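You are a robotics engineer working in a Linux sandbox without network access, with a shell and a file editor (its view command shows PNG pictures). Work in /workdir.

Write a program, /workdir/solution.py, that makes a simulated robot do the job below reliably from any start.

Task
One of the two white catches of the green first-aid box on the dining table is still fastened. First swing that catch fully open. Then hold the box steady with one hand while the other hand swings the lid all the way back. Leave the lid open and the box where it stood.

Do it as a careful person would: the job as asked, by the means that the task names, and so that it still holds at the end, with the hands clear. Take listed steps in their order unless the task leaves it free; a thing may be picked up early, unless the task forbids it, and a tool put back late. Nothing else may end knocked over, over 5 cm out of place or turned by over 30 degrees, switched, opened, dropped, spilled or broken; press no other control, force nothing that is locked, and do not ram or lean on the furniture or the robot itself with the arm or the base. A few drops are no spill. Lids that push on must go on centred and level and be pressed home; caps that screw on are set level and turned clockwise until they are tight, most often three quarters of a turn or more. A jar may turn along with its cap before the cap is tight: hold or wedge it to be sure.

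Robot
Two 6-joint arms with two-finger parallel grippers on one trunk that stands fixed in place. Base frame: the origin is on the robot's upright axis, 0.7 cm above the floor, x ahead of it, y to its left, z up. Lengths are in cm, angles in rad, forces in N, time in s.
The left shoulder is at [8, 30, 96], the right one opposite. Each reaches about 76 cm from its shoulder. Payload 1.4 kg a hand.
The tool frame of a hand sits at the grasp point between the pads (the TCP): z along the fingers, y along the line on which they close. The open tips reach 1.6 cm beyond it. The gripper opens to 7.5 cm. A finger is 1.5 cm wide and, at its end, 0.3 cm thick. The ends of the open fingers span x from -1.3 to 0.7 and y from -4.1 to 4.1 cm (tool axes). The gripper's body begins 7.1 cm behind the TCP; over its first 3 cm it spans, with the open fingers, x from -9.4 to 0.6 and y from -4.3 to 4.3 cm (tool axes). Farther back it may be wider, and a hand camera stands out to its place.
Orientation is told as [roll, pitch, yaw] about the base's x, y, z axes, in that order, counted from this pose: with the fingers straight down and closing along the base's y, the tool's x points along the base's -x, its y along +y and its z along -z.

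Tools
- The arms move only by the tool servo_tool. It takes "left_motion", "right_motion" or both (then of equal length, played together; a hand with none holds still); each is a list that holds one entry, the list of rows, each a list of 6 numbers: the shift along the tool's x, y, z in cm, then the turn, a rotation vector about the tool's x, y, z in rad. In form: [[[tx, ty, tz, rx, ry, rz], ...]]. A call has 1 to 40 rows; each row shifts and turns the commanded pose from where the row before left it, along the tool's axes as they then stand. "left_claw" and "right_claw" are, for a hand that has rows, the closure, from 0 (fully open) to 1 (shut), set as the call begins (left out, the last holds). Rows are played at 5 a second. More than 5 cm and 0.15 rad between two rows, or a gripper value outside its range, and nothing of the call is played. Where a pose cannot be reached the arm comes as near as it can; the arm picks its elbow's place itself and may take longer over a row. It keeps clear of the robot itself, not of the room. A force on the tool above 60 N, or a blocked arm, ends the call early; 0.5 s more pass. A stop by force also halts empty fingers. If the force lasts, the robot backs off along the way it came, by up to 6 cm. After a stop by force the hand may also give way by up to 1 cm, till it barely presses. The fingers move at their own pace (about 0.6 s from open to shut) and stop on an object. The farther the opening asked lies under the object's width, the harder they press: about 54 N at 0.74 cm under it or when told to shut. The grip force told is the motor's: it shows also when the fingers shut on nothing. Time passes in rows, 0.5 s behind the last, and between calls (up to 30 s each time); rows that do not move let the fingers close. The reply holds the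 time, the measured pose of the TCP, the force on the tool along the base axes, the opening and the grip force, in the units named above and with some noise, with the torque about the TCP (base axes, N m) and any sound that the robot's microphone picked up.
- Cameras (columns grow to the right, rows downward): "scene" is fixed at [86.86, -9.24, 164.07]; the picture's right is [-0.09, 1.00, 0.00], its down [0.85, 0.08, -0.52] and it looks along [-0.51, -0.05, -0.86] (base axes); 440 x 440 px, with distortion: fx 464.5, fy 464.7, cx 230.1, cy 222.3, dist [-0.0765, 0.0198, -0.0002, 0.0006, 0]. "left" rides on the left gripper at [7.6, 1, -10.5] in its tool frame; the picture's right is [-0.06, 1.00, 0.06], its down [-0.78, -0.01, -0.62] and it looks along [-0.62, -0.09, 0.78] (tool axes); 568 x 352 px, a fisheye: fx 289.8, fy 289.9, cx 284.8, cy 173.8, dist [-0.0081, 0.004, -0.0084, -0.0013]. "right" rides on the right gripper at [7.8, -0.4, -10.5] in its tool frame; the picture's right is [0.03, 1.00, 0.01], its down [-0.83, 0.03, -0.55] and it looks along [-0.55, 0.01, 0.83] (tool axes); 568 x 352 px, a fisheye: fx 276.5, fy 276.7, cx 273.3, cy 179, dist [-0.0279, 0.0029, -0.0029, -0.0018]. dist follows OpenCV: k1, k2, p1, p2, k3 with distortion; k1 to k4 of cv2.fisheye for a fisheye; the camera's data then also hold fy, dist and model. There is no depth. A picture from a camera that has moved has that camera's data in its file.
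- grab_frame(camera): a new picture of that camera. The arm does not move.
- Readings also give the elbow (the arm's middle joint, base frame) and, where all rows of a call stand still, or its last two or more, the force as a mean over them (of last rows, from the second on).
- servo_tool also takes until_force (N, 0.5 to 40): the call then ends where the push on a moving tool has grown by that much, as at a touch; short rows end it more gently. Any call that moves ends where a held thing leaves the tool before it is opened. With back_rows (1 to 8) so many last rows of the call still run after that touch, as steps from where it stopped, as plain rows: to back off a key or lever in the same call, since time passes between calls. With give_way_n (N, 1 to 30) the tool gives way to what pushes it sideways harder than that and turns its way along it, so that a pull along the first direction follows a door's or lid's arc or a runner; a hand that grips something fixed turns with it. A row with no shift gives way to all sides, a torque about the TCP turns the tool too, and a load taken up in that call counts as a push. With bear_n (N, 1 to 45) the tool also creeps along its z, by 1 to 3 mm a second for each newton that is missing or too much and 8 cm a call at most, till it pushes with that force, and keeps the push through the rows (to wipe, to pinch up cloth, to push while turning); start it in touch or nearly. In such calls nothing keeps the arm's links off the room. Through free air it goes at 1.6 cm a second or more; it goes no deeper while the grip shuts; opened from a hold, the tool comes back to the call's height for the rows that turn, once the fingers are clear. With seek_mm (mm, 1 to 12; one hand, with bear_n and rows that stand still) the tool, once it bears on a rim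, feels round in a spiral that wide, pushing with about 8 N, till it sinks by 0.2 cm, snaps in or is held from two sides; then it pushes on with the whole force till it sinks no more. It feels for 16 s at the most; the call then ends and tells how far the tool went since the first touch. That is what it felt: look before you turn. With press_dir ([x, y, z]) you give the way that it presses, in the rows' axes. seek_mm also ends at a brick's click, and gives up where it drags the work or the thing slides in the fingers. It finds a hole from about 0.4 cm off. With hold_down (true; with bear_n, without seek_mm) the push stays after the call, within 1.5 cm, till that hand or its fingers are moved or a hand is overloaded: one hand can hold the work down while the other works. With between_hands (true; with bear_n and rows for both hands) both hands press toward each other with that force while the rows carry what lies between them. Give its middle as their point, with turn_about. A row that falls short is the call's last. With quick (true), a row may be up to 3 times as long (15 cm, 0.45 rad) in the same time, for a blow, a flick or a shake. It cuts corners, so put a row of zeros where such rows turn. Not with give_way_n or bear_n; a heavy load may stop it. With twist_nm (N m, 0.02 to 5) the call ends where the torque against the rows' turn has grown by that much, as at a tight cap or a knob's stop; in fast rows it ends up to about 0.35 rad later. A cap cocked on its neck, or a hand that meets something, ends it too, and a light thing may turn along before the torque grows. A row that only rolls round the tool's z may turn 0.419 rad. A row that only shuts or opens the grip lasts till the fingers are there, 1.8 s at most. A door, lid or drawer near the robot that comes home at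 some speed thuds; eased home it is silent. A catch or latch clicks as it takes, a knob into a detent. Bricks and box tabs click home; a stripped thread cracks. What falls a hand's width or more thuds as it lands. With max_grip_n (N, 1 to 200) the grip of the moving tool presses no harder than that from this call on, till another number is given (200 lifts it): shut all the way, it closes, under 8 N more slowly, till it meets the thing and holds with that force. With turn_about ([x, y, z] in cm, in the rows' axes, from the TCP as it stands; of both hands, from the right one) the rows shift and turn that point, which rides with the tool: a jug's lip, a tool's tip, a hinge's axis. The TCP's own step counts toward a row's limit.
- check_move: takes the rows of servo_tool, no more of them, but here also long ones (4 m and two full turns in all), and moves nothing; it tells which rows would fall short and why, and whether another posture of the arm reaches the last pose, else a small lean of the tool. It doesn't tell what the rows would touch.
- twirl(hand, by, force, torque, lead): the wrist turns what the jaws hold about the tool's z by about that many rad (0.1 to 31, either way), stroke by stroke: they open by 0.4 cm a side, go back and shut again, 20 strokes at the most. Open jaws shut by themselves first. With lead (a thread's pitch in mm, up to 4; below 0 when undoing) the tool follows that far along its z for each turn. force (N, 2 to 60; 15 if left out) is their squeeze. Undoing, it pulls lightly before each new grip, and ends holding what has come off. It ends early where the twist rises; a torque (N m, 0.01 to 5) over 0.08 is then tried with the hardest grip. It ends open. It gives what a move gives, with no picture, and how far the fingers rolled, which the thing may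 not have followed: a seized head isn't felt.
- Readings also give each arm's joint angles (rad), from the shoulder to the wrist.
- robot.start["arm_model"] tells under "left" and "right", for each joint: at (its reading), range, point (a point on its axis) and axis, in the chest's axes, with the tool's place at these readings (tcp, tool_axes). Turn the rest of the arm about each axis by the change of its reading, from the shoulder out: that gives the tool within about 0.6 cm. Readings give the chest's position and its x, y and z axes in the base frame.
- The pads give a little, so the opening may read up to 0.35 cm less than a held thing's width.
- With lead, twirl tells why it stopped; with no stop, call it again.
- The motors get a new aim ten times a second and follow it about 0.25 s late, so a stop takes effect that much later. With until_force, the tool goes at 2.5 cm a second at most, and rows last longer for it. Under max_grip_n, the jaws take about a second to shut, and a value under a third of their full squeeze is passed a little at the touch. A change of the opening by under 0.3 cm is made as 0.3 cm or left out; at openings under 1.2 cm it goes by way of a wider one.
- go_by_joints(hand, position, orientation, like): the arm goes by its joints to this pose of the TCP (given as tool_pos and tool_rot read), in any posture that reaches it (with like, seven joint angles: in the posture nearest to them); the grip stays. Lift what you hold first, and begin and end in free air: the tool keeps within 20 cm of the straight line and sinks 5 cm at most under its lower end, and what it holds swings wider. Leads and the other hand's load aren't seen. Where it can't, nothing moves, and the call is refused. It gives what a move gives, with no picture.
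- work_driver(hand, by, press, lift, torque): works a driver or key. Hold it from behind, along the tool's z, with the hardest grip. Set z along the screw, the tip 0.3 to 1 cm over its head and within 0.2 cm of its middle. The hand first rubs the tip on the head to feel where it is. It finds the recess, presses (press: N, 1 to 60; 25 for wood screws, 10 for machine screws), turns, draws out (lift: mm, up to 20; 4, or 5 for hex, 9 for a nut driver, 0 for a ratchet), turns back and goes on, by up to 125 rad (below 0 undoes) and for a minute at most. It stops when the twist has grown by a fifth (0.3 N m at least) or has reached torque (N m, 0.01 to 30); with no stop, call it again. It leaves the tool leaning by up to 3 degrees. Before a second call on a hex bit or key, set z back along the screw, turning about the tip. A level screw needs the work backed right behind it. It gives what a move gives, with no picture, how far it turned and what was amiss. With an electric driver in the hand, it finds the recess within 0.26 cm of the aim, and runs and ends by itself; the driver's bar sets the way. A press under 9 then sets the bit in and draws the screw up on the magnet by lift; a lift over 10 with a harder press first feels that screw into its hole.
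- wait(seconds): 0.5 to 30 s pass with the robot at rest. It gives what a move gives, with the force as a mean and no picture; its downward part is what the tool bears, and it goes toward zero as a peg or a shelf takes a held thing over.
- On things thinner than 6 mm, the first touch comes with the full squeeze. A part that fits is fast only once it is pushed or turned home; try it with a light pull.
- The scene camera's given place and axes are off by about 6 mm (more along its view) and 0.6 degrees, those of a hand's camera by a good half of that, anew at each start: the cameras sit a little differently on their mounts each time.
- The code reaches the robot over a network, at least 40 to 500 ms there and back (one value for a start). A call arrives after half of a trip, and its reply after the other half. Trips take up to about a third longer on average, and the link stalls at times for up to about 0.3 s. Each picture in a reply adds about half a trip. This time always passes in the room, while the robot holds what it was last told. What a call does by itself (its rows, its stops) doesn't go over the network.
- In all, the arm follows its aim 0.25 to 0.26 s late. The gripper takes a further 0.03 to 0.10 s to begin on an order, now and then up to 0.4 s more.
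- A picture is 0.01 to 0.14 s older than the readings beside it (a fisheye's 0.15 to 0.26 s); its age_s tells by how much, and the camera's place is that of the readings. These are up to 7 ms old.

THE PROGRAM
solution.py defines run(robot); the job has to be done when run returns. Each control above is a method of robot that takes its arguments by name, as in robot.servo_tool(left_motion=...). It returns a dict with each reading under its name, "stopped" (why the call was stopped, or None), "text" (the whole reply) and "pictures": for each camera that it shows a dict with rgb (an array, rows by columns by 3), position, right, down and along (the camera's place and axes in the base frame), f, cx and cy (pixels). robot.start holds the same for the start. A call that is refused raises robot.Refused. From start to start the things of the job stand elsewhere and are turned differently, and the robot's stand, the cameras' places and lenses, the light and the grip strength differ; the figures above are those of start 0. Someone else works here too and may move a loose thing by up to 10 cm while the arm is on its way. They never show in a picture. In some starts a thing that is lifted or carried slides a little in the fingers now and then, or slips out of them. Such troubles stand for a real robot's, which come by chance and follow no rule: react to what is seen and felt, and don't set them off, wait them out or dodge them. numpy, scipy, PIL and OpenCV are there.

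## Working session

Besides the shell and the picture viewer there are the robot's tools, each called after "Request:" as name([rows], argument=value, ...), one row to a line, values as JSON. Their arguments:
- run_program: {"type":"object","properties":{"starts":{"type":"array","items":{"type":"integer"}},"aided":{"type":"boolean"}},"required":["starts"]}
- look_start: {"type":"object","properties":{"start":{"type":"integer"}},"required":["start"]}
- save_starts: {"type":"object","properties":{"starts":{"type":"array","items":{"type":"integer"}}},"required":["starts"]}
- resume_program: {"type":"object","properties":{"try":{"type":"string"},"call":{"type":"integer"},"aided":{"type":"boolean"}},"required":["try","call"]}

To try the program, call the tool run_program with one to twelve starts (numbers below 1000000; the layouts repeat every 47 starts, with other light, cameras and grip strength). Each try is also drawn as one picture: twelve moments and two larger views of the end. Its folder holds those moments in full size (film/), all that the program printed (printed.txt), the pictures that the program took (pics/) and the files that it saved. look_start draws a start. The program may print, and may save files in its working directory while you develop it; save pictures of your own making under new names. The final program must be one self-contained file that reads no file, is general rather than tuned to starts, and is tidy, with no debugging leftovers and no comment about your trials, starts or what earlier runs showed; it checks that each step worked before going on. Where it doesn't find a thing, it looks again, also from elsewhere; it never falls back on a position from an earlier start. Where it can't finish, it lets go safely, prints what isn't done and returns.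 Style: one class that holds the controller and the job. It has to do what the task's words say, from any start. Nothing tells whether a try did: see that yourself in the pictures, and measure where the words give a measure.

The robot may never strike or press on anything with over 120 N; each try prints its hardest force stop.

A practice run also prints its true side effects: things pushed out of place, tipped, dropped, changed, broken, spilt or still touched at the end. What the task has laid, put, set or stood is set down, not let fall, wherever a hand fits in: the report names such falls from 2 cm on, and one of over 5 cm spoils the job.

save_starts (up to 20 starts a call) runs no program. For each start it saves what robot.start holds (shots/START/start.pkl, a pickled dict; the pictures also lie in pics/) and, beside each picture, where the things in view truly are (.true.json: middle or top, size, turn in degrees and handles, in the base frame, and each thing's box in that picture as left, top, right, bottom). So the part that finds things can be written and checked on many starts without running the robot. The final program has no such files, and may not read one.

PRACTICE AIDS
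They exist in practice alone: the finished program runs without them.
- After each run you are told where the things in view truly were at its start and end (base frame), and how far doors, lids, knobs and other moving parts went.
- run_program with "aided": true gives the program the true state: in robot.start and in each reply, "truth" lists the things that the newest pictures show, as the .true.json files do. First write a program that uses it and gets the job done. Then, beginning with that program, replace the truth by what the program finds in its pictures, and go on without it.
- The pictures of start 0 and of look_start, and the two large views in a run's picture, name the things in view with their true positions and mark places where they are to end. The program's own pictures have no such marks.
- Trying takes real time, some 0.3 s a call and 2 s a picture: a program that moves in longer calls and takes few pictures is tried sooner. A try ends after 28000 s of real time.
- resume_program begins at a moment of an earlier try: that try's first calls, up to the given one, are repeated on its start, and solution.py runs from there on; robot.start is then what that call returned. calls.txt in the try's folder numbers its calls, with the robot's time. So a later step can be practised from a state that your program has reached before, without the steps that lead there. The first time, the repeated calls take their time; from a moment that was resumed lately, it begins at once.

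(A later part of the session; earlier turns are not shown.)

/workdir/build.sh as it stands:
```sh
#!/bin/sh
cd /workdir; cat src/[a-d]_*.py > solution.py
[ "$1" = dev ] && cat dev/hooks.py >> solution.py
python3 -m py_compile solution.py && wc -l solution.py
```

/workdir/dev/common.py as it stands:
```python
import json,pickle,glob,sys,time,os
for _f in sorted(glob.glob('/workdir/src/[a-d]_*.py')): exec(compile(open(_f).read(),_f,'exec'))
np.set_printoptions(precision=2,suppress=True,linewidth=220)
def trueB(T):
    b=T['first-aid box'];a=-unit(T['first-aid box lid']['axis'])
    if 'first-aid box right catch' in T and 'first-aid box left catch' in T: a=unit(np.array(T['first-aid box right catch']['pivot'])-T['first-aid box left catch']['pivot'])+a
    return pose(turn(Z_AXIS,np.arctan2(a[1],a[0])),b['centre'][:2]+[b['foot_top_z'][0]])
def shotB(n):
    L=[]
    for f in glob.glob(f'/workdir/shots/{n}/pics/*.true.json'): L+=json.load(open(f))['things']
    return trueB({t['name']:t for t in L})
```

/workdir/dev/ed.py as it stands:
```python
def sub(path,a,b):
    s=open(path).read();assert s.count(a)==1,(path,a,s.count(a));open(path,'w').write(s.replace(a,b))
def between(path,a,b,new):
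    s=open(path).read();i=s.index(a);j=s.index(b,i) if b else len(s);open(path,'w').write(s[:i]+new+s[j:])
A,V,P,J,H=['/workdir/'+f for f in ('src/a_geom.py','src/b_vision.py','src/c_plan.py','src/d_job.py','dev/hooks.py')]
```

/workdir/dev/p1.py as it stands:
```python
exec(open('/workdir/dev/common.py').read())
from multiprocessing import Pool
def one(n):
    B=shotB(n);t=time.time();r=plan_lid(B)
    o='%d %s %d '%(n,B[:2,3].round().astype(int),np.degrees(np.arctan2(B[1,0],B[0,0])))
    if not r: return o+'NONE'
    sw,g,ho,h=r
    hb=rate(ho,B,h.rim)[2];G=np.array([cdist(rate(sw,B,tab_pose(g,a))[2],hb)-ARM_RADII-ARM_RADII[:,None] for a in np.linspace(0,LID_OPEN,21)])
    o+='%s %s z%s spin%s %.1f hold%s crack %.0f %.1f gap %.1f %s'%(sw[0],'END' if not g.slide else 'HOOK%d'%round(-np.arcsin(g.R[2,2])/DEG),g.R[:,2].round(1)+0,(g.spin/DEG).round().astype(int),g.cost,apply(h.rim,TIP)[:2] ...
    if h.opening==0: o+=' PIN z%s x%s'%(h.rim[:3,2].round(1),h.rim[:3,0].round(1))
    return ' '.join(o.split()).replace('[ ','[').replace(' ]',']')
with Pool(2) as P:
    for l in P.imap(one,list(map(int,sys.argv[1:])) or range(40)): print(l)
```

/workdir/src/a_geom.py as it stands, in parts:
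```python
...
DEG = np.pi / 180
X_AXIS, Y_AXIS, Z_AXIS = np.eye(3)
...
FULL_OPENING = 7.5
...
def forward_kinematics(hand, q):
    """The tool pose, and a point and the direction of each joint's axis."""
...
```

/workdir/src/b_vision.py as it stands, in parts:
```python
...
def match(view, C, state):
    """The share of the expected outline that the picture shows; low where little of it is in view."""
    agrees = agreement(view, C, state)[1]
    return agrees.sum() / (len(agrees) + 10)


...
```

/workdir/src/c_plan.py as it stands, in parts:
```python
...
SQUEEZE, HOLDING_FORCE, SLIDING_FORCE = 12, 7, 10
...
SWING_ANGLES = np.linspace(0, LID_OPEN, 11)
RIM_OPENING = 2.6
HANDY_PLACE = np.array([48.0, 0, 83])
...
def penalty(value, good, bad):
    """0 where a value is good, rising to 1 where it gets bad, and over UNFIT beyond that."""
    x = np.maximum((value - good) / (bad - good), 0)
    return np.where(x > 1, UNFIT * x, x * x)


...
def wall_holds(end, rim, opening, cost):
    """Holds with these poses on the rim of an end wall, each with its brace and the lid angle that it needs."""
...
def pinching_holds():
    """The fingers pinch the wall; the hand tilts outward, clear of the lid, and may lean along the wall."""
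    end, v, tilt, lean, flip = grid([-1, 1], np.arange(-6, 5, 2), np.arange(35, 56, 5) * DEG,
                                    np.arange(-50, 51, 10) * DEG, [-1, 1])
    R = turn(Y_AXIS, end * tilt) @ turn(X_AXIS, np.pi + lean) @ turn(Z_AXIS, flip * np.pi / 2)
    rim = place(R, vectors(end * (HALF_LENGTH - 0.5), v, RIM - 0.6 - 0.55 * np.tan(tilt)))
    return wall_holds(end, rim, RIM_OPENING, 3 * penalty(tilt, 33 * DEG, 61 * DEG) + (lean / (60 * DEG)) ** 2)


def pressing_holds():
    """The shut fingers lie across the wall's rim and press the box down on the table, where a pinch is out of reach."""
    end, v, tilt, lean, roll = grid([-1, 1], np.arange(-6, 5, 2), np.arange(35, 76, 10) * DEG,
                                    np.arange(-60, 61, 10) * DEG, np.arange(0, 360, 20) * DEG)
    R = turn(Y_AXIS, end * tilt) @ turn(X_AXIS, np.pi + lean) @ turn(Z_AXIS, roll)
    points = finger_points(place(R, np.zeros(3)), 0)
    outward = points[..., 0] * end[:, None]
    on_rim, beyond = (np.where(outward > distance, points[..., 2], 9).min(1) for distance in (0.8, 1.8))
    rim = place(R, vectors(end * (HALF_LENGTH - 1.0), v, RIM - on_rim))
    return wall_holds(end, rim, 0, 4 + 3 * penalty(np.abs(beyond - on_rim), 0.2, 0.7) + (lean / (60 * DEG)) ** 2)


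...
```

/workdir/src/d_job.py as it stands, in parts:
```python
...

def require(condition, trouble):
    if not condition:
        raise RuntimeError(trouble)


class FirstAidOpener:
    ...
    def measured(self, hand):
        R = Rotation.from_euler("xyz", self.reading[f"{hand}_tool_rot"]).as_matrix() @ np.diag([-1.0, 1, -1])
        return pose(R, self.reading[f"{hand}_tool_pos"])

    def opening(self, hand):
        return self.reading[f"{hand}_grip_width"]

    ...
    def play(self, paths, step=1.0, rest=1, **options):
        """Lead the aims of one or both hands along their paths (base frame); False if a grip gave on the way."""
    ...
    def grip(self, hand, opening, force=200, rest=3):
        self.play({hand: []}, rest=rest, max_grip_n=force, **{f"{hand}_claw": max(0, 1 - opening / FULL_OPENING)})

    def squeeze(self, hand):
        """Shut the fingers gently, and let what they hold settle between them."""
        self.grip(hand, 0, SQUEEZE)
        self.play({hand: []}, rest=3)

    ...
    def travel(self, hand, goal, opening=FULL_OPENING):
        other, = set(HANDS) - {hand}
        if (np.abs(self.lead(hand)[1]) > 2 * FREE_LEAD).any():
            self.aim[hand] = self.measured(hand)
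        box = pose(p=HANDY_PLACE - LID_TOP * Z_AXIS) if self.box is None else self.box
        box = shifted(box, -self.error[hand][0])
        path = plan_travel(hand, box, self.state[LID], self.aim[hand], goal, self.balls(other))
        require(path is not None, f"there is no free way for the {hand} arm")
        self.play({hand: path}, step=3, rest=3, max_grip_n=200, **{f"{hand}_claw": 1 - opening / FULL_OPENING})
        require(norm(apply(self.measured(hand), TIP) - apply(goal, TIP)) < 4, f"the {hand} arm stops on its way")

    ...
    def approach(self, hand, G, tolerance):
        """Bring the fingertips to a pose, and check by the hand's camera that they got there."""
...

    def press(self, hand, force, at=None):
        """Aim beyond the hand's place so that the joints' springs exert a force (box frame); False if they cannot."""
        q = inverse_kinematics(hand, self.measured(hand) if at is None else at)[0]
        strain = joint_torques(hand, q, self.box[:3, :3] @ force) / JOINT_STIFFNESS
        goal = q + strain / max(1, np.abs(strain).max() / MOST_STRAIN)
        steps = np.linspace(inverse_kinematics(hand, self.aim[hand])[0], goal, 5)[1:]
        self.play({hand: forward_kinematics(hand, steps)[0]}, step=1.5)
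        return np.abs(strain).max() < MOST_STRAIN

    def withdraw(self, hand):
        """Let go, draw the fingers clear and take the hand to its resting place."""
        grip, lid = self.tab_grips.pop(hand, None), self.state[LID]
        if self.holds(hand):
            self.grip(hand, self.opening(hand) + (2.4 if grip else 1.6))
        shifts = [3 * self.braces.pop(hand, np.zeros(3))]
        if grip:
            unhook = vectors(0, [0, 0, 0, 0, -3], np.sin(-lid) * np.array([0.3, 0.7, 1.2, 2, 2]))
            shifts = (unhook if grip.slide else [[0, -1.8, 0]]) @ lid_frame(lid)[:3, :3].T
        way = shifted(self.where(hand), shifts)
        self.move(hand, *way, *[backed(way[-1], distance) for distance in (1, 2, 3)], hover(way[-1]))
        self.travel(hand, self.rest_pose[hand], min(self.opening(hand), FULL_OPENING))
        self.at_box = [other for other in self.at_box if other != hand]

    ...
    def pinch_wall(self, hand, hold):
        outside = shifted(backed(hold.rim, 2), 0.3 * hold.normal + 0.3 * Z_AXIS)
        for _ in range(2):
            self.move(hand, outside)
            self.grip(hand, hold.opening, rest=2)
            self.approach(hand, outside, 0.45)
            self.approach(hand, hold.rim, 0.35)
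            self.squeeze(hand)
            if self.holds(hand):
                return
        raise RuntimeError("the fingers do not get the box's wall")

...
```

```bash
cd /workdir && dev/L 033_start32 52 95 | cut -c1-145 | grep -v "PLAN pry"
```

```text
PLAN lid left slide 0.0 spot [0. -9.94 7.7] z [0. -0.59 -0.81] x [-0. 0.81 -0.59] spin [70. 0. 0.] tip [0. -10.43 6.85] hold [-12. -2. 5.74] z [0
 52 97.2 r [-16.01 -1.6 11.34] dq [3 11 3 -5 -11 3] F [-2 -1 1] w 7.5 0N lid[-0.0] box [0.1 0.3 0.] 0 0
 TRK 13 True 0.93 [0.09 0.32] -0.1 lid 0.0
 LOC 14 r 0.88 119 [-17.06 -1.92 11.58] jump [-0.94 -0.26 0.25] err [0.2 -0.9 0.3] [0.6 -1.4 -0.3] 
 55 99.4 r [-16.9 -1.92 11.65] dq [1 8 7 -4 -5 0] F [1 -1 1] w 0.0 40N lid[-0.0] box [0.1 0.3 0.] 0 0
 56 101.7 r [-13.52 -1.92 6.03] dq [2 19 -22 5 -2 1] F [-4 -2 1] w 0.0 40N lid[-0.0] box [0.1 0.3 0.] 0 0
 57 102.7 r [-13.55 -1.99 5.63] dq [2 14 -16 0 3 3] F [-6 -2 1] w 0.0 39N lid[-0.0] box [0.1 0.3 0.] 0 0
 LOC 15 r 0.93 127 [-13.48 -1.98 5.56] jump [0.07 0.01 -0.07] err [0.2 -0.9 0.2] [0.7 -1.6 -0.2] 
 59 104.7 r [-12.76 -2.35 5.74] dq [10 14 -13 4 -2 7] F [-4 -3 2] w 0.0 40N lid[-0.0] box [0.1 0.3 0.] 0 0
 TRK 16 True 0.92 [0.09 0.33] -0.0 lid 0.0
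 LOC 17 l 0.91 104 a -0.1 off [0.01 -0.] jump [0.09 0.09 0.04] err [0. -0.3 -0.1] [-0.1 1.7 2.5] 
carry_lid left 0.34400640610163974 0.10471975511965978
 62 112.1 l a 18.2 off [0.13 0.26] dq [5 -21 5 -4 7 -5] F [7 -1 0] w 4.0 9N lid[17.8] box [0.4 0.6 0.] 0 0
 62 112.1 r [-12.59 -2.21 5.75] dq [10 16 -16 2 0 13] F [-6 -2 1] w 0.0 39N lid[17.8] box [0.4 0.6 0.] 0 0
 TRK 18 True 0.91 [0.29 0.57] -0.1 lid 17.9
pinch_wall right
 64 113.9 r [-14.02 -1.63 6.85] dq [0 -17 8 3 -8 -1] F [6 2 -2] w 0.0 40N lid[17.8] box [0.4 0.6 0.] 0 0
 65 116.4 r [-13.91 -1.55 6.81] dq [-2 -16 4 8 -9 -4] F [0 -1 0] w 2.6 0N lid[17.8] box [0.4 0.6 0.] 0 0
 66 117.6 r [-14. -1.46 7.09] dq [0 -18 -9 -2 -7 1] F [0 1 -2] w 2.6 0N lid[17.8] box [0.4 0.6 0.] 0 0
 67 118.9 r [-13.77 -1.8 7.63] dq [2 -17 -7 -4 0 4] F [5 1 -2] w 2.6 0N lid[17.8] box [0.4 0.6 0.] 0 0
 68 120.1 r [-13.76 -1.78 7.58] dq [2 -10 -7 2 0 4] F [3 1 -2] w 2.6 0N lid[17.8] box [0.4 0.6 0.] 0 0
 69 121.2 r [-13.74 -1.67 7.53] dq [1 -5 -3 0 0 2] F [2 1 -1] w 2.6 0N lid[17.8] box [0.4 0.6 0.] 0 0
 LOC 19 r 0.92 141 [-13.64 -1.55 7.5] jump [0.1 0.13 -0.02] err [0.1 -0.7 0.2] [0.6 -1.3 -0.4] [90. 90. 17.9]
 71 123.0 r [-12.25 -1.97 5.83] dq [8 14 -15 -6 11 12] F [-6 -2 2] w 2.6 0N lid[17.8] box [0.4 0.6 0.] 0 0
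 72 124.0 r [-11.77 -2.09 5.83] dq [7 14 -12 -4 10 7] F [-3 -2 2] w 2.6 0N lid[17.8] box [0.4 0.6 0.] 0 0
 73 125.0 r [-11.86 -2.16 5.82] dq [3 13 -6 3 7 5] F [1 0 1] w 2.6 0N lid[17.8] box [0.4 0.6 0.] 0 0
 74 126.1 r [-12.09 -2.01 5.65] dq [3 10 -2 2 4 5] F [2 1 1] w 2.6 0N lid[17.8] box [0.4 0.6 0.] 0 0
 LOC 20 r 0.91 128 [-12. -1.97 5.69] jump [0.09 0.03 0.04] err [0. -0.7 0.2] [0.6 -1.4 -0.4] [90. 90. 17.9]
 76 129.2 r [-12. -2.45 7.] dq [0 0 0 0 0 0] F [0 0 0] w 0.09 0N lid[17.9] box [1. 0.5 0.] -1 0 stopped in row 1 (right hand): the held thing lef
 77 130.5 r [-12.02 -2.46 6.99] dq [0 0 0 0 0 0] F [0 1 1] w 0.09 0N lid[17.9] box [1. 0.5 0.] -1 0
 78 131.9 r [-13.81 -1.48 6.87] dq [-5 -13 0 11 -2 -7] F [5 2 -1] w 0.09 0N lid[17.9] box [1. 0.5 0.] -1 0
 79 133.6 r [-13.74 -1.44 6.86] dq [-6 -13 1 10 -1 -6] F [-1 -1 0] w 2.57 0N lid[17.9] box [1. 0.5 0.] -1 0
 80 134.7 r [-14. -1.45 6.94] dq [-6 -15 -13 1 -10 -5] F [-1 1 -2] w 2.57 0N lid[17.9] box [1. 0.5 0.] -1 0
 81 135.9 r [-13.83 -1.86 7.48] dq [-3 -18 -9 0 -9 -4] F [1 0 -3] w 2.57 0N lid[17.9] box [0.9 0.5 0.] -1 0
 LOC 21 r 0.92 149 [-14.41 -2. 7.43] jump [-0.57 -0.15 -0.06] err [0.2 -1.2 0.2] [0.7 -0.5 -0.9] [90. 90. 17.9]
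 83 137.5 r [-13.93 -1.57 7.08] dq [3 -17 2 -5 0 7] F [6 0 -2] w 2.57 0N lid[17.9] box [0.9 0.5 0.] -1 0
 84 138.6 r [-13.83 -1.49 7.13] dq [3 -19 -2 -8 -1 7] F [2 1 -2] w 2.57 0N lid[17.9] box [0.9 0.5 0.] -1 0
 LOC 22 r 0.91 142 [-14.05 -1.65 7.14] jump [-0.22 -0.17 0.01] err [0.4 -1.5 0.2] [0.6 -0.8 -0.7] [90. 90. 17.9]
 86 140.5 r [-12.1 -2.05 5.73] dq [4 12 -13 -2 3 12] F [-5 -2 1] w 2.57 0N lid[17.9] box [0.9 0.5 0.] -1 0
 LOC 23 r 0.91 129 [-12.12 -1.97 5.78] jump [-0.02 0.08 0.05] err [0.3 -1.5 0.2] [0.6 -1.1 -0.6] [90. 90. 17.9]
 88 143.0 r [-12.01 -2.47 7.07] dq [0 0 0 0 0 0] F [-5 -2 0] w 0.0 42N lid[18.0] box [1.8 0.4 0.] -2 0 stopped in row 1 (right hand): the held th
 89 144.3 r [-12.02 -2.48 7.08] dq [0 0 0 0 0 0] F [-2 0 1] w 0.0 42N lid[18.0] box [1.8 0.4 0.] -2 0
!! pinch_wall the fingers do not get the box's wall
!! open_lid the fingers do not get the box's wall
let_go
withdraw right
 90 146.9 r [-15.16 -1.74 11.62] dq [-4 -15 -7 3 -14 -3] F [1 1 -2] w 0.0 42N lid[18.0] box [1.8 0.4 0.] -2 0
 91 155.1 r [-54.19 14.85 17.44] dq [-5 -8 -3 7 1 -8] F [2 0 -1] w 0.0 42N lid[18.0] box [1.8 0.4 0.] -2 0
carry_lid left -0.05235987755982989 0.06981317007977318
 92 162.2 l a -0.6 off [0.27 -0.15] dq [-2 23 0 -7 -18 18] F [-6 2 2] w 4.0 9N lid[-0.0] box [0.8 0.5 0.] -2 0 heard: thud
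 TRK 24 True 0.94 [0.74 0.47] -1.5 lid 0.0
withdraw left
 94 163.9 l [-0.28 -10.55 6.73] dq [-2 19 0 1 -7 8] F [-5 2 2] w 6.39 0N lid[-0.0] box [0.8 0.5 0.] -2 0
 95 166.9 l [-0.52 -9.93 12.09] dq [2 -19 -2 0 13 4] F [0 2 -2] w 6.39 0N lid[-0.0] box [0.8 0.5 0.] -2 0
PLAN lid left slide 0.0 spot [0. -9.82 7.7] z [0. -0.53 -0.85] x [-0. 0.85 -0.53] spin [60. 0. 0.] tip [0. -10.25 6.83] hold [-12. -2. 5.74] z [0
```

```bash
cd /workdir && cat > dev/q7.py <<'E'
import re,glob,sys
import numpy as np
for f in sorted(glob.glob('runs/0%s_*/log.txt'%(sys.argv[1] if sys.argv[1:] else '3[0-9]'))):
    out=[];on=False
    for l in open(f):
        if l.startswith('PLAN lid'):
            m=re.search(r'hold \[([^\]]*)\]',l);z=float(m[1].split()[2]);tilt=np.degrees(np.arctan((6.4-z)/.55));h='r' if ' left ' in l else 'l'
        if l.startswith('pinch_wall'): on=True;ws=[];out.append((tilt,ws))
        if l.startswith('withdraw') and l.split()[1][0]==(h if on else ''): on=False
        m=re.match(r'\s+\d+\s+[\d.]+ ([lr]) \[([^\]]*)\].* w ([\d.]+) (\d+)N',l)
        if on and m and m[1]==h:
            z=float(m[2].split()[2])
            if float(m[3])>2.4: z0=z;seen=True;ws.append(None) if not ws else 0
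            elif ws: ws.append('%s/%+.1f'%(m[3],z-z0))
    print(f.split('/')[1].replace('_start','_'),*['%d: %s'%(round(t),' '.join(w[1:4])) for t,w in out]) if out else 0
E
python3 dev/q7.py; dev/L 033_start38 84 112 | cut -c1-135 | grep -v "PLAN\|LOC"; dev/L 033_start70 78 112 | cut -c1-135 | grep -v "PLAN\|LOC\|TRK"
```

```text
030_6 45: 1.4/+0.2 1.4/+0.2 1.4/+0.4
031_10 45: 1.73/+0.0 1.73/+0.0
031_17 45: 1.36/+0.0 1.36/+0.0
031_18 50: 1.76/+0.0 1.76/+0.0 1.63/+0.2
031_24 45: 1.43/-0.1 1.43/-0.1
031_26 45: 1.43/-0.1 1.43/-0.1 1.33/+0.0
031_6 45: 1.5/-0.1 1.5/-0.1
032_16 45: 1.66/+0.0 1.66/+0.0
032_17 45: 1.28/-0.1 1.28/-0.1
032_18 50: 1.82/+0.1 1.82/+0.1 1.66/-0.1
032_36 45: 1.6/-0.2 1.6/-0.2
032_8 50: 1.55/-0.0 1.55/-0.0
033_32 50: 0.09/+1.3 0.09/+1.3 0.09/+1.2 50: 1.33/+0.3 1.33/+0.3
033_38 45: 1.63/-0.1 1.63/-0.1 0.0/+0.7
033_5 45: 1.64/-0.1 1.64/-0.1
033_65 50: 1.79/-0.1 1.79/-0.1 1.74/-0.1
033_70 55: 0.0/+1.1 0.0/+1.1 0.0/+0.8
033_73 45: 1.55/-0.0 1.55/-0.0
 85 135.8 l [12.47 -5.8 6.1] dq [5 32 -23 -13 10 5] F [-7 6 6] w 2.58 0N lid[15.7] box [-1. 0.7 0.] -2 0
 86 137.0 l [11.29 -5.88 5.93] dq [2 23 -19 13 17 4] F [-4 2 3] w 2.6 0N lid[15.7] box [-1.3 1.1 0.] -3 0
 87 138.4 l [11.35 -5.99 5.96] dq [-2 2 4 35 9 0] F [3 -1 -2] w 2.62 0N lid[15.7] box [-1.3 1.1 0.] -3 0
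 88 139.7 l [11.96 -6.08 6.05] dq [-2 1 3 51 6 -3] F [1 -1 -1] w 2.62 1N lid[15.4] box [-1. 0.9 0.] -2 0
 89 140.7 l [11.98 -5.99 6.04] dq [-1 8 1 44 7 -3] F [1 -1 -1] w 2.62 0N lid[15.4] box [-1. 0.9 0.] -2 0
 91 142.2 l [12.42 -5.91 5.59] dq [0 14 -21 19 -7 -9] F [-4 2 0] w 2.6 0N lid[15.4] box [-1. 0.9 0.] -2 0
 92 143.5 l [11.92 -6. 5.84] dq [0 12 -13 0 -4 -6] F [-3 2 1] w 2.6 0N lid[15.4] box [-0.9 1. 0.] -2 0
 94 145.6 l [12.03 -6.05 5.7] dq [0 12 -13 -1 -4 0] F [-2 2 3] w 1.63 13N lid[15.4] box [-1. 0.9 0.] -2 0
 95 146.8 l [12.03 -6.05 5.7] dq [1 12 -13 -1 -2 2] F [-4 2 2] w 1.63 12N lid[15.4] box [-1. 0.9 0.] -2 0
carry_lid right 1.7802358370342162 0.061086523819801536
 96 154.2 r a 38.0 off [-0.75 0.56] dq [7 -15 -4 11 -40 11] F [8 1 0] w 4.01 12N lid[37.0] box [-1. 0.9 0.] -2 0
 TRK 25 True 0.93 [-0.94 0.91] -2.4 lid 37.0
 98 161.9 r a 57.8 off [0.11 0.05] dq [10 -16 0 8 -51 18] F [7 0 -1] w 4.01 12N lid[58.0] box [-1. 0.9 0.] -2 0
 TRK 26 True 0.95 [-0.98 0.92] -2.3 lid 58.2
 100 169.6 r a 79.3 off [0.32 0.13] dq [8 -8 -6 0 -63 18] F [6 -1 -2] w 4.01 11N lid[78.3] box [-0.8 1.1 0.] -3 0
 TRK 27 True 0.97 [-0.83 1.19] -3.5 lid 78.3
 102 177.3 r a 98.2 off [0.34 0.25] dq [7 5 -3 25 -40 6] F [1 1 2] w 4.0 11N lid[97.2] box [-0.7 1.4 0.] -4 0
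 TRK 28 True 0.87 [-0.7 1.41] -4.5 lid 97.2
 104 180.1 r a 98.7 off [-0.14 0.02] dq [3 15 0 14 -30 1] F [2 1 2] w 4.0 11N lid[98.7] box [-0.7 1.4 0.] -4 0
 TRK 29 True 0.88 [-0.7 1.41] -4.5 lid 98.6
withdraw right
 106 181.8 r [0.38 10.88 25.34] dq [3 14 0 10 -5 4] F [0 2 2] w 6.39 0N lid[98.7] box [-0.7 1.4 0.] -4 0
 107 184.6 r [0.64 15.55 29.35] dq [8 -6 -23 35 1 -9] F [0 1 -2] w 6.39 0N lid[98.7] box [-0.7 1.4 0.] -4 0
 108 192.7 r [1.09 34.13 19.33] dq [13 16 -23 15 9 4] F [-3 0 -2] w 6.39 0N lid[98.7] box [-0.7 1.4 0.] -4 0
put_back left
 TRK 30 True 0.88 [-0.71 1.41] -4.5 lid 98.7
 110 195.1 l [13.68 -6.72 6.57] dq [0 0 0 0 0 0] F [0 0 2] w 0.0 38N lid[98.8] box [-1.3 1.4 0.] -4 0 stopped in row 6 (left hand): the
withdraw left
 111 197.7 l [15.25 -6.21 11.66] dq [2 -14 5 16 3 0] F [6 -2 -2] w 0.0 38N lid[98.8] box [-1.3 1.4 0.] -4 0
 112 206.4 l [45.55 -31.6 19.38] dq [0 -11 -11 7 5 -2] F [-1 0 -2] w 0.0 38N lid[98.8] box [-1.3 1.4 0.] -4 0
survey
 SURVEY [-1.34 1.46] -4.7 [90. 90. 98.8] lid[98.8] box [-1.3 1.4 0.] -4 0
 79 128.5 l [-12.03 1.6 6.96] dq [-14 -5 3 2 -19 -5] F [0 -4 0] w 0.0 40N lid[28.3] box [1.1 0.1 0.] -1 0
 80 129.7 l [-12.03 1.6 6.96] dq [-14 -5 3 2 -19 -5] F [0 -5 0] w 0.0 40N lid[28.3] box [1.1 0.1 0.] -1 0
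 81 131.1 l [-14.1 2.8 6.64] dq [-1 -19 0 -7 -7 -4] F [-1 5 -1] w 0.0 40N lid[28.3] box [1.2 0.1 0.] -1 0
 82 132.3 l [-14.09 2.78 6.65] dq [0 -19 1 -9 -8 -10] F [0 -2 -2] w 2.59 0N lid[28.3] box [1.2 0.1 0.] -1 0
 83 133.3 l [-13.84 2.76 6.81] dq [-3 -26 14 -17 4 -18] F [4 -11 -3] w 2.59 0N lid[28.3] box [1.2 0.1 0.] -1 0
 85 134.5 l [-14.24 2.58 7.06] dq [-11 -28 21 -23 -8 -18] F [2 -6 -2] w 2.59 0N lid[28.3] box [1.2 0.1 0.] -1 0
 86 135.5 l [-13.78 2.78 6.94] dq [-9 -17 -1 0 -5 -6] F [2 -5 -2] w 2.59 0N lid[28.3] box [1.2 0.1 0.] -1 0
 88 137.3 l [-12.13 1.89 5.85] dq [-11 8 5 -22 -7 -17] F [-1 3 2] w 2.59 0N lid[28.3] box [1.2 0.1 0.] -1 0
 89 138.3 l [-12.1 1.78 5.58] dq [-13 7 10 -14 -7 -14] F [-3 2 2] w 2.59 0N lid[28.3] box [1.2 0.1 0.] -1 0
 90 139.3 l [-12.08 2.07 5.4] dq [-14 4 9 -10 0 -17] F [-2 1 1] w 2.61 0N lid[28.2] box [1.2 0.1 0.] -1 0
 91 140.3 l [-12.06 2.08 5.39] dq [-16 -1 10 -13 1 -17] F [-3 3 1] w 2.61 0N lid[28.2] box [1.2 0.1 0.] -1 0
 92 141.3 l [-12.05 2.01 5.45] dq [-17 -3 4 -5 5 -17] F [0 -3 0] w 2.61 0N lid[28.2] box [1.2 0.1 0.] -1 0
 94 147.5 l [-12.03 1.94 5.53] dq [-17 -4 5 -6 2 -19] F [0 -2 1] w 2.27 9N lid[28.1] box [1.3 0.2 0.] -1 0
 95 148.7 l [-12.03 1.94 5.53] dq [-17 -4 5 -6 2 -19] F [0 -1 0] w 2.27 10N lid[28.1] box [1.3 0.2 0.] -1 0
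carry_lid right 1.7802358370342162 0.061086523819801536
 96 156.1 r a 51.9 off [-0.03 -0.44] dq [11 -20 5 2 -7 10] F [4 -1 -2] w 7.49 0N lid[47.7] box [1.4 0.2 0.] -1 0
 99 163.9 r a 73.1 off [-1.1 -0.15] dq [5 -17 7 8 -2 7] F [3 0 -1] w 7.49 0N lid[69.9] box [1.4 0.2 0.] -1 0
 102 171.7 r a 95.2 off [-1.41 0.03] dq [5 -15 9 -13 4 10] F [6 3 1] w 7.49 0N lid[91.1] box [1.5 0.2 0.] -1 0
 105 176.3 r a 103.5 off [-1.36 -0.06] dq [6 -12 11 -17 -5 11] F [6 3 1] w 7.49 0N lid[100.0] box [1.5 0.2 0.] -1 0
withdraw right
 108 180.8 r [-2.09 9.28 34.75] dq [-6 -21 4 -7 -10 0] F [-1 1 -2] w 7.49 0N lid[100.0] box [1.5 0.2 0.] -1 0
 109 188.8 r [-43.91 -19.79 18.87] dq [-10 -6 16 -8 0 -10] F [3 0 0] w 7.49 0N lid[100.0] box [1.5 0.2 0.] -1 0
put_back left
 111 191.0 l [-13.72 1.21 6.91] dq [0 16 5 -8 -20 -2] F [-4 11 3] w 0.0 36N lid[100.0] box [1.9 0.2 0.] -1 0
withdraw left
 112 194.2 l [-15.56 2.86 11.05] dq [0 -23 3 -5 11 4] F [1 0 -2] w 0.0 36N lid[100.0] box [1.9 0.2 0.] -1 0
```

```bash
cd /workdir && dev/L 033_start38 64 84 | cut -c1-135 | grep -v "PLAN pry\|TRK"; dev/K 033_start38 "PLAN lid" 260 | cut -c100-
```

```text
PLAN lid right slide 0.0 spot [0. -9.94 7.7] z [-0.14 -0.58 -0.8] x [-0. 0.81 -0.59] spin [44. 0. 0.] tip [-0.15 -10.5 6.76] hold [12. 
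 65 104.2 r [-0.33 -10.41 6.86] dq [3 28 -18 16 9 2] F [-4 -2 2] w 4.06 14N lid[-0.0] box [-0.1 0. 0.] 0 0
 66 105.4 r [-0.33 -10.41 6.86] dq [3 28 -18 16 9 2] F [-4 -2 1] w 4.06 14N lid[-0.0] box [-0.1 0. 0.] 0 0
brace_box left
 67 113.5 l [15.4 -6.25 11.53] dq [0 8 6 -8 -12 7] F [0 1 2] w 7.5 0N lid[-0.0] box [-0.1 0. 0.] 0 0
 LOC 17 l 0.84 119 [15.97 -5.28 12.88] jump [0.5 0.94 1.35] err [-1. -0.5 1.3] [2.7 0.4 2.9] [90. 90. 0.1]
 70 115.7 l [15.97 -5.16 12.84] dq [0 6 5 -6 -5 6] F [0 1 2] w 0.0 40N lid[-0.0] box [-0.1 0. 0.] 0 0
 71 118.1 l [13.62 -6.05 5.81] dq [-2 13 -15 -2 -7 4] F [-3 2 2] w 0.0 41N lid[-0.0] box [-0.1 0. 0.] 0 0
 LOC 18 l 0.90 88 [13.61 -5.9 5.78] jump [-0.01 0.15 -0.03] err [-1. -0.6 1.3] [2.7 0.5 2.9] [90. 90. 0.1]
 73 120.0 l [12.72 -5.95 5.56] dq [-2 16 -17 -14 -2 -3] F [-6 2 3] w 0.0 40N lid[0.0] box [-0.1 0. 0.] 0 0
 LOC 20 r 0.90 105 a 0.4 off [-0.04 0.03] jump [0.05 -0.02 0.04] err [-0.3 -0.4 0.7] [2.1 0.6 -0.3] [90. 90. 0.1]
carry_lid right 0.30398285868385394 0.10471975511965978
 76 126.6 r a 16.4 off [-0.23 0.05] dq [0 -14 -4 23 -3 4] F [8 4 -1] w 4.05 13N lid[15.6] box [-0.1 0. 0.] 0 0
 76 126.6 l [12.78 -5.94 5.56] dq [-2 21 -26 -10 -2 -3] F [-6 3 3] w 0.0 41N lid[15.6] box [-0.1 0. 0.] 0 0
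pinch_wall left
 78 128.2 l [13.99 -6.15 7.44] dq [0 -5 -4 15 5 0] F [3 -1 -2] w 0.0 40N lid[15.6] box [-0.1 0. 0.] 0 0
 79 129.5 l [14.26 -6.12 7.15] dq [0 -6 -4 0 3 0] F [1 0 -2] w 2.6 0N lid[15.6] box [-0.1 0. 0.] 0 0
 80 130.5 l [13.96 -5.93 7.45] dq [2 8 -21 2 0 6] F [-3 2 0] w 2.6 0N lid[15.6] box [-0.1 0. 0.] 0 0
 81 131.5 l [13.27 -6.02 8.05] dq [0 12 -11 0 -3 3] F [-2 1 1] w 2.6 0N lid[15.6] box [-0.1 0. 0.] 0 0
 82 132.8 l [13.48 -6.03 7.87] dq [0 16 -4 6 -3 3] F [0 0 2] w 2.6 0N lid[15.6] box [-0.1 0. 0.] 0 0
 83 134.1 l [13.76 -6. 7.46] dq [0 15 -1 4 -4 1] F [0 1 2] w 2.6 0N lid[15.6] box [-0.1 0. 0.] 0 0
 LOC 22 l 0.84 111 [13.7 -6.19 7.52] jump [-0.06 -0.19 0.06] err [-0.9 -0.5 1.3] [2.7 0.6 2.9] [90. 90. 15.7]
.] tip [-0.15 -10.5 6.76] hold [12. -6. 5.85] z [-0.71 -0. -0.71] crack 12
```

```bash
cd /workdir && python3 - <<'E'
exec(open('dev/ed.py').read())
sub(J,'''def require(condition, trouble):''','''def claw(hand, opening, force=200):
    """The options of servo_tool that set a hand's opening and its hardest squeeze."""
    return {f"{hand}_claw": max(0, 1 - opening / FULL_OPENING), "max_grip_n": force}


def require(condition, trouble):''')
sub(J,'''        self.play({hand: []}, rest=rest, max_grip_n=force, **{f"{hand}_claw": max(0, 1 - opening / FULL_OPENING)})''','''        self.play({hand: []}, rest=rest, **claw(hand, opening, force))''')
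sub(J,'''rest=3, max_grip_n=200, **{f"{hand}_claw": 1 - opening / FULL_OPENING})''','''rest=3, **claw(hand, opening))''')
sub(J,'def press(self, hand, force, at=None):','def press(self, hand, force, at=None, **options):')
sub(J,'self.play({hand: forward_kinematics(hand, steps)[0]}, step=1.5)','self.play({hand: forward_kinematics(hand, steps)[0]}, step=1.5, **options)')
sub(J,'''            self.grip(hand, self.opening(hand) + (2.4 if grip else 1.6))
''','''            unloading, wider = ([], 2.4) if grip else ([self.measured(hand)], 1.6)
            self.play({hand: unloading}, step=4, rest=3, **claw(hand, self.opening(hand) + wider))
''')
sub(J,'''            self.approach(hand, hold.rim, 0.35)
            self.squeeze(hand)
''','''            self.approach(hand, hold.rim, 0.35)
            self.press(hand, -HOLDING_FORCE * Z_AXIS, **claw(hand, 0, SQUEEZE))
            self.squeeze(hand)
''')
sub(J,'self.travel(hand, self.rest_pose[hand], min(self.opening(hand), FULL_OPENING))','self.travel(hand, self.rest_pose[hand], self.opening(hand))')
sub(P,'RIM_OPENING = 2.6','RIM_OPENING = 3.0')
sub(P,'np.arange(35, 56, 5) * DEG,','np.arange(41, 51, 3) * DEG,')
sub(P,'3 * penalty(tilt, 33 * DEG, 61 * DEG)','3 * penalty(tilt, 35 * DEG, 52 * DEG)')
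sub(J,'return {f"{hand}_claw": max(0, 1 - opening / FULL_OPENING),','return {f"{hand}_claw": float(np.clip(1 - opening / FULL_OPENING, 0, 1)),')
sub('dev/p1.py',"    if h.opening==0:","    o+=' T%d'%round(np.degrees(np.arcsin(abs(h.rim[2,1]))))\n    if h.opening==0:")
E
python3 dev/p1.py | sed -E 's/z\[[^]]*\] spin//; s/gap ([0-9.]+) \[[^]]*\]/g\1/; s/ \[[0-9]+ -?[0-9]+\] -?[0-9]+//; s/ PIN.*/ PIN/; s/crack /c/; s/hold//' | paste - - | column -t -s$'\t'; ./build.sh dev
```

```text
1388 solution.pybash: column: command not found
```

```bash
cd /workdir && python3 dev/p1.py | sed -E 's/z\[[^]]*\] spin\[[^]]*\]//; s/gap ([0-9.]+) \[[^]]*\]/g\1/; s/ \[[0-9]+ -?[0-9]+\] -?[0-9]+//; s/ PIN.*/ PIN/; s/crack /c/; s/hold//' | grep -v "T44$" 
```

```text
2 l HOOK38  0.5 [12 -2] c20 2.4 g7.0 T47
9 r HOOK38  0.5 [0 9] c100 18.4 g10.4 T52 PIN
10 r HOOK38  1.0 [12 0] c32 7.9 g17.3 T57 PIN
12 r HOOK30  3.3 [0 9] c100 18.4 g10.5 T52 PIN
13 l HOOK38  0.7 [12 -2] c20 2.3 g6.9 T47
16 l HOOK38  0.3 [-12 0] c26 6.6 g17.3 T59 PIN
18 l HOOK30  1.1 [12 0] c25 2.8 g5.5 T47
19 l HOOK38  0.5 [12 0] c32 8.1 g7.3 T57 PIN
22 l HOOK38  0.5 [12 -2] c20 2.3 g7.0 T47
23 r HOOK38  0.4 [-12 0] c32 7.9 g7.3 T57 PIN
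28 r HOOK38  0.5 [-12 2] c42 10.2 g5.5 T57 PIN
29 r HOOK38  0.4 [-12 2] c33 5.5 g5.2 T50
```

```bash
cd /workdir && python3 - <<'E'
exec(open('dev/ed.py').read())
sub(P,'wall_holds(end, rim, 0, 4 + 3','wall_holds(end, rim, 0, 6 + 3')
E
python3 dev/p1.py 10 16 19 23 28 | cut -c1-125; ./build.sh dev
```

```text
10 [51 -2] 63 r HOOK38 z[0.8 0. -0.6] spin[100 0 0] 1.0 hold[12 -2] crack 33 8.4 gap 15.4 [0 1 2] T44
16 [48 7] 118 l HOOK38 z[-0.8 0.1 -0.6] spin[100 0 0] 0.3 hold[-12 -2] crack 33 6.8 gap 15.3 [0 0 3] T44
19 [51 11] 151 l HOOK38 z[-0.8 0.1 -0.6] spin[100 0 0] 0.5 hold[12 0] crack 32 10.1 gap 7.3 [0 14 0] T57 PIN z[-0.5 -0.6 -0.5
23 [54 3] 41 r HOOK38 z[0.8 0.1 -0.6] spin[100 0 0] 0.4 hold[-12 0] crack 32 9.9 gap 7.3 [0 14 1] T57 PIN z[0.5 -0.6 -0.5] x[
28 [57 -4] 43 r HOOK38 z[0.8 0. -0.6] spin[100 0 0] 0.5 hold[-12 2] crack 42 12.2 gap 5.5 [0 14 1] T57 PIN z[0.5 -0.6 -0.5] x
1388 solution.py
```

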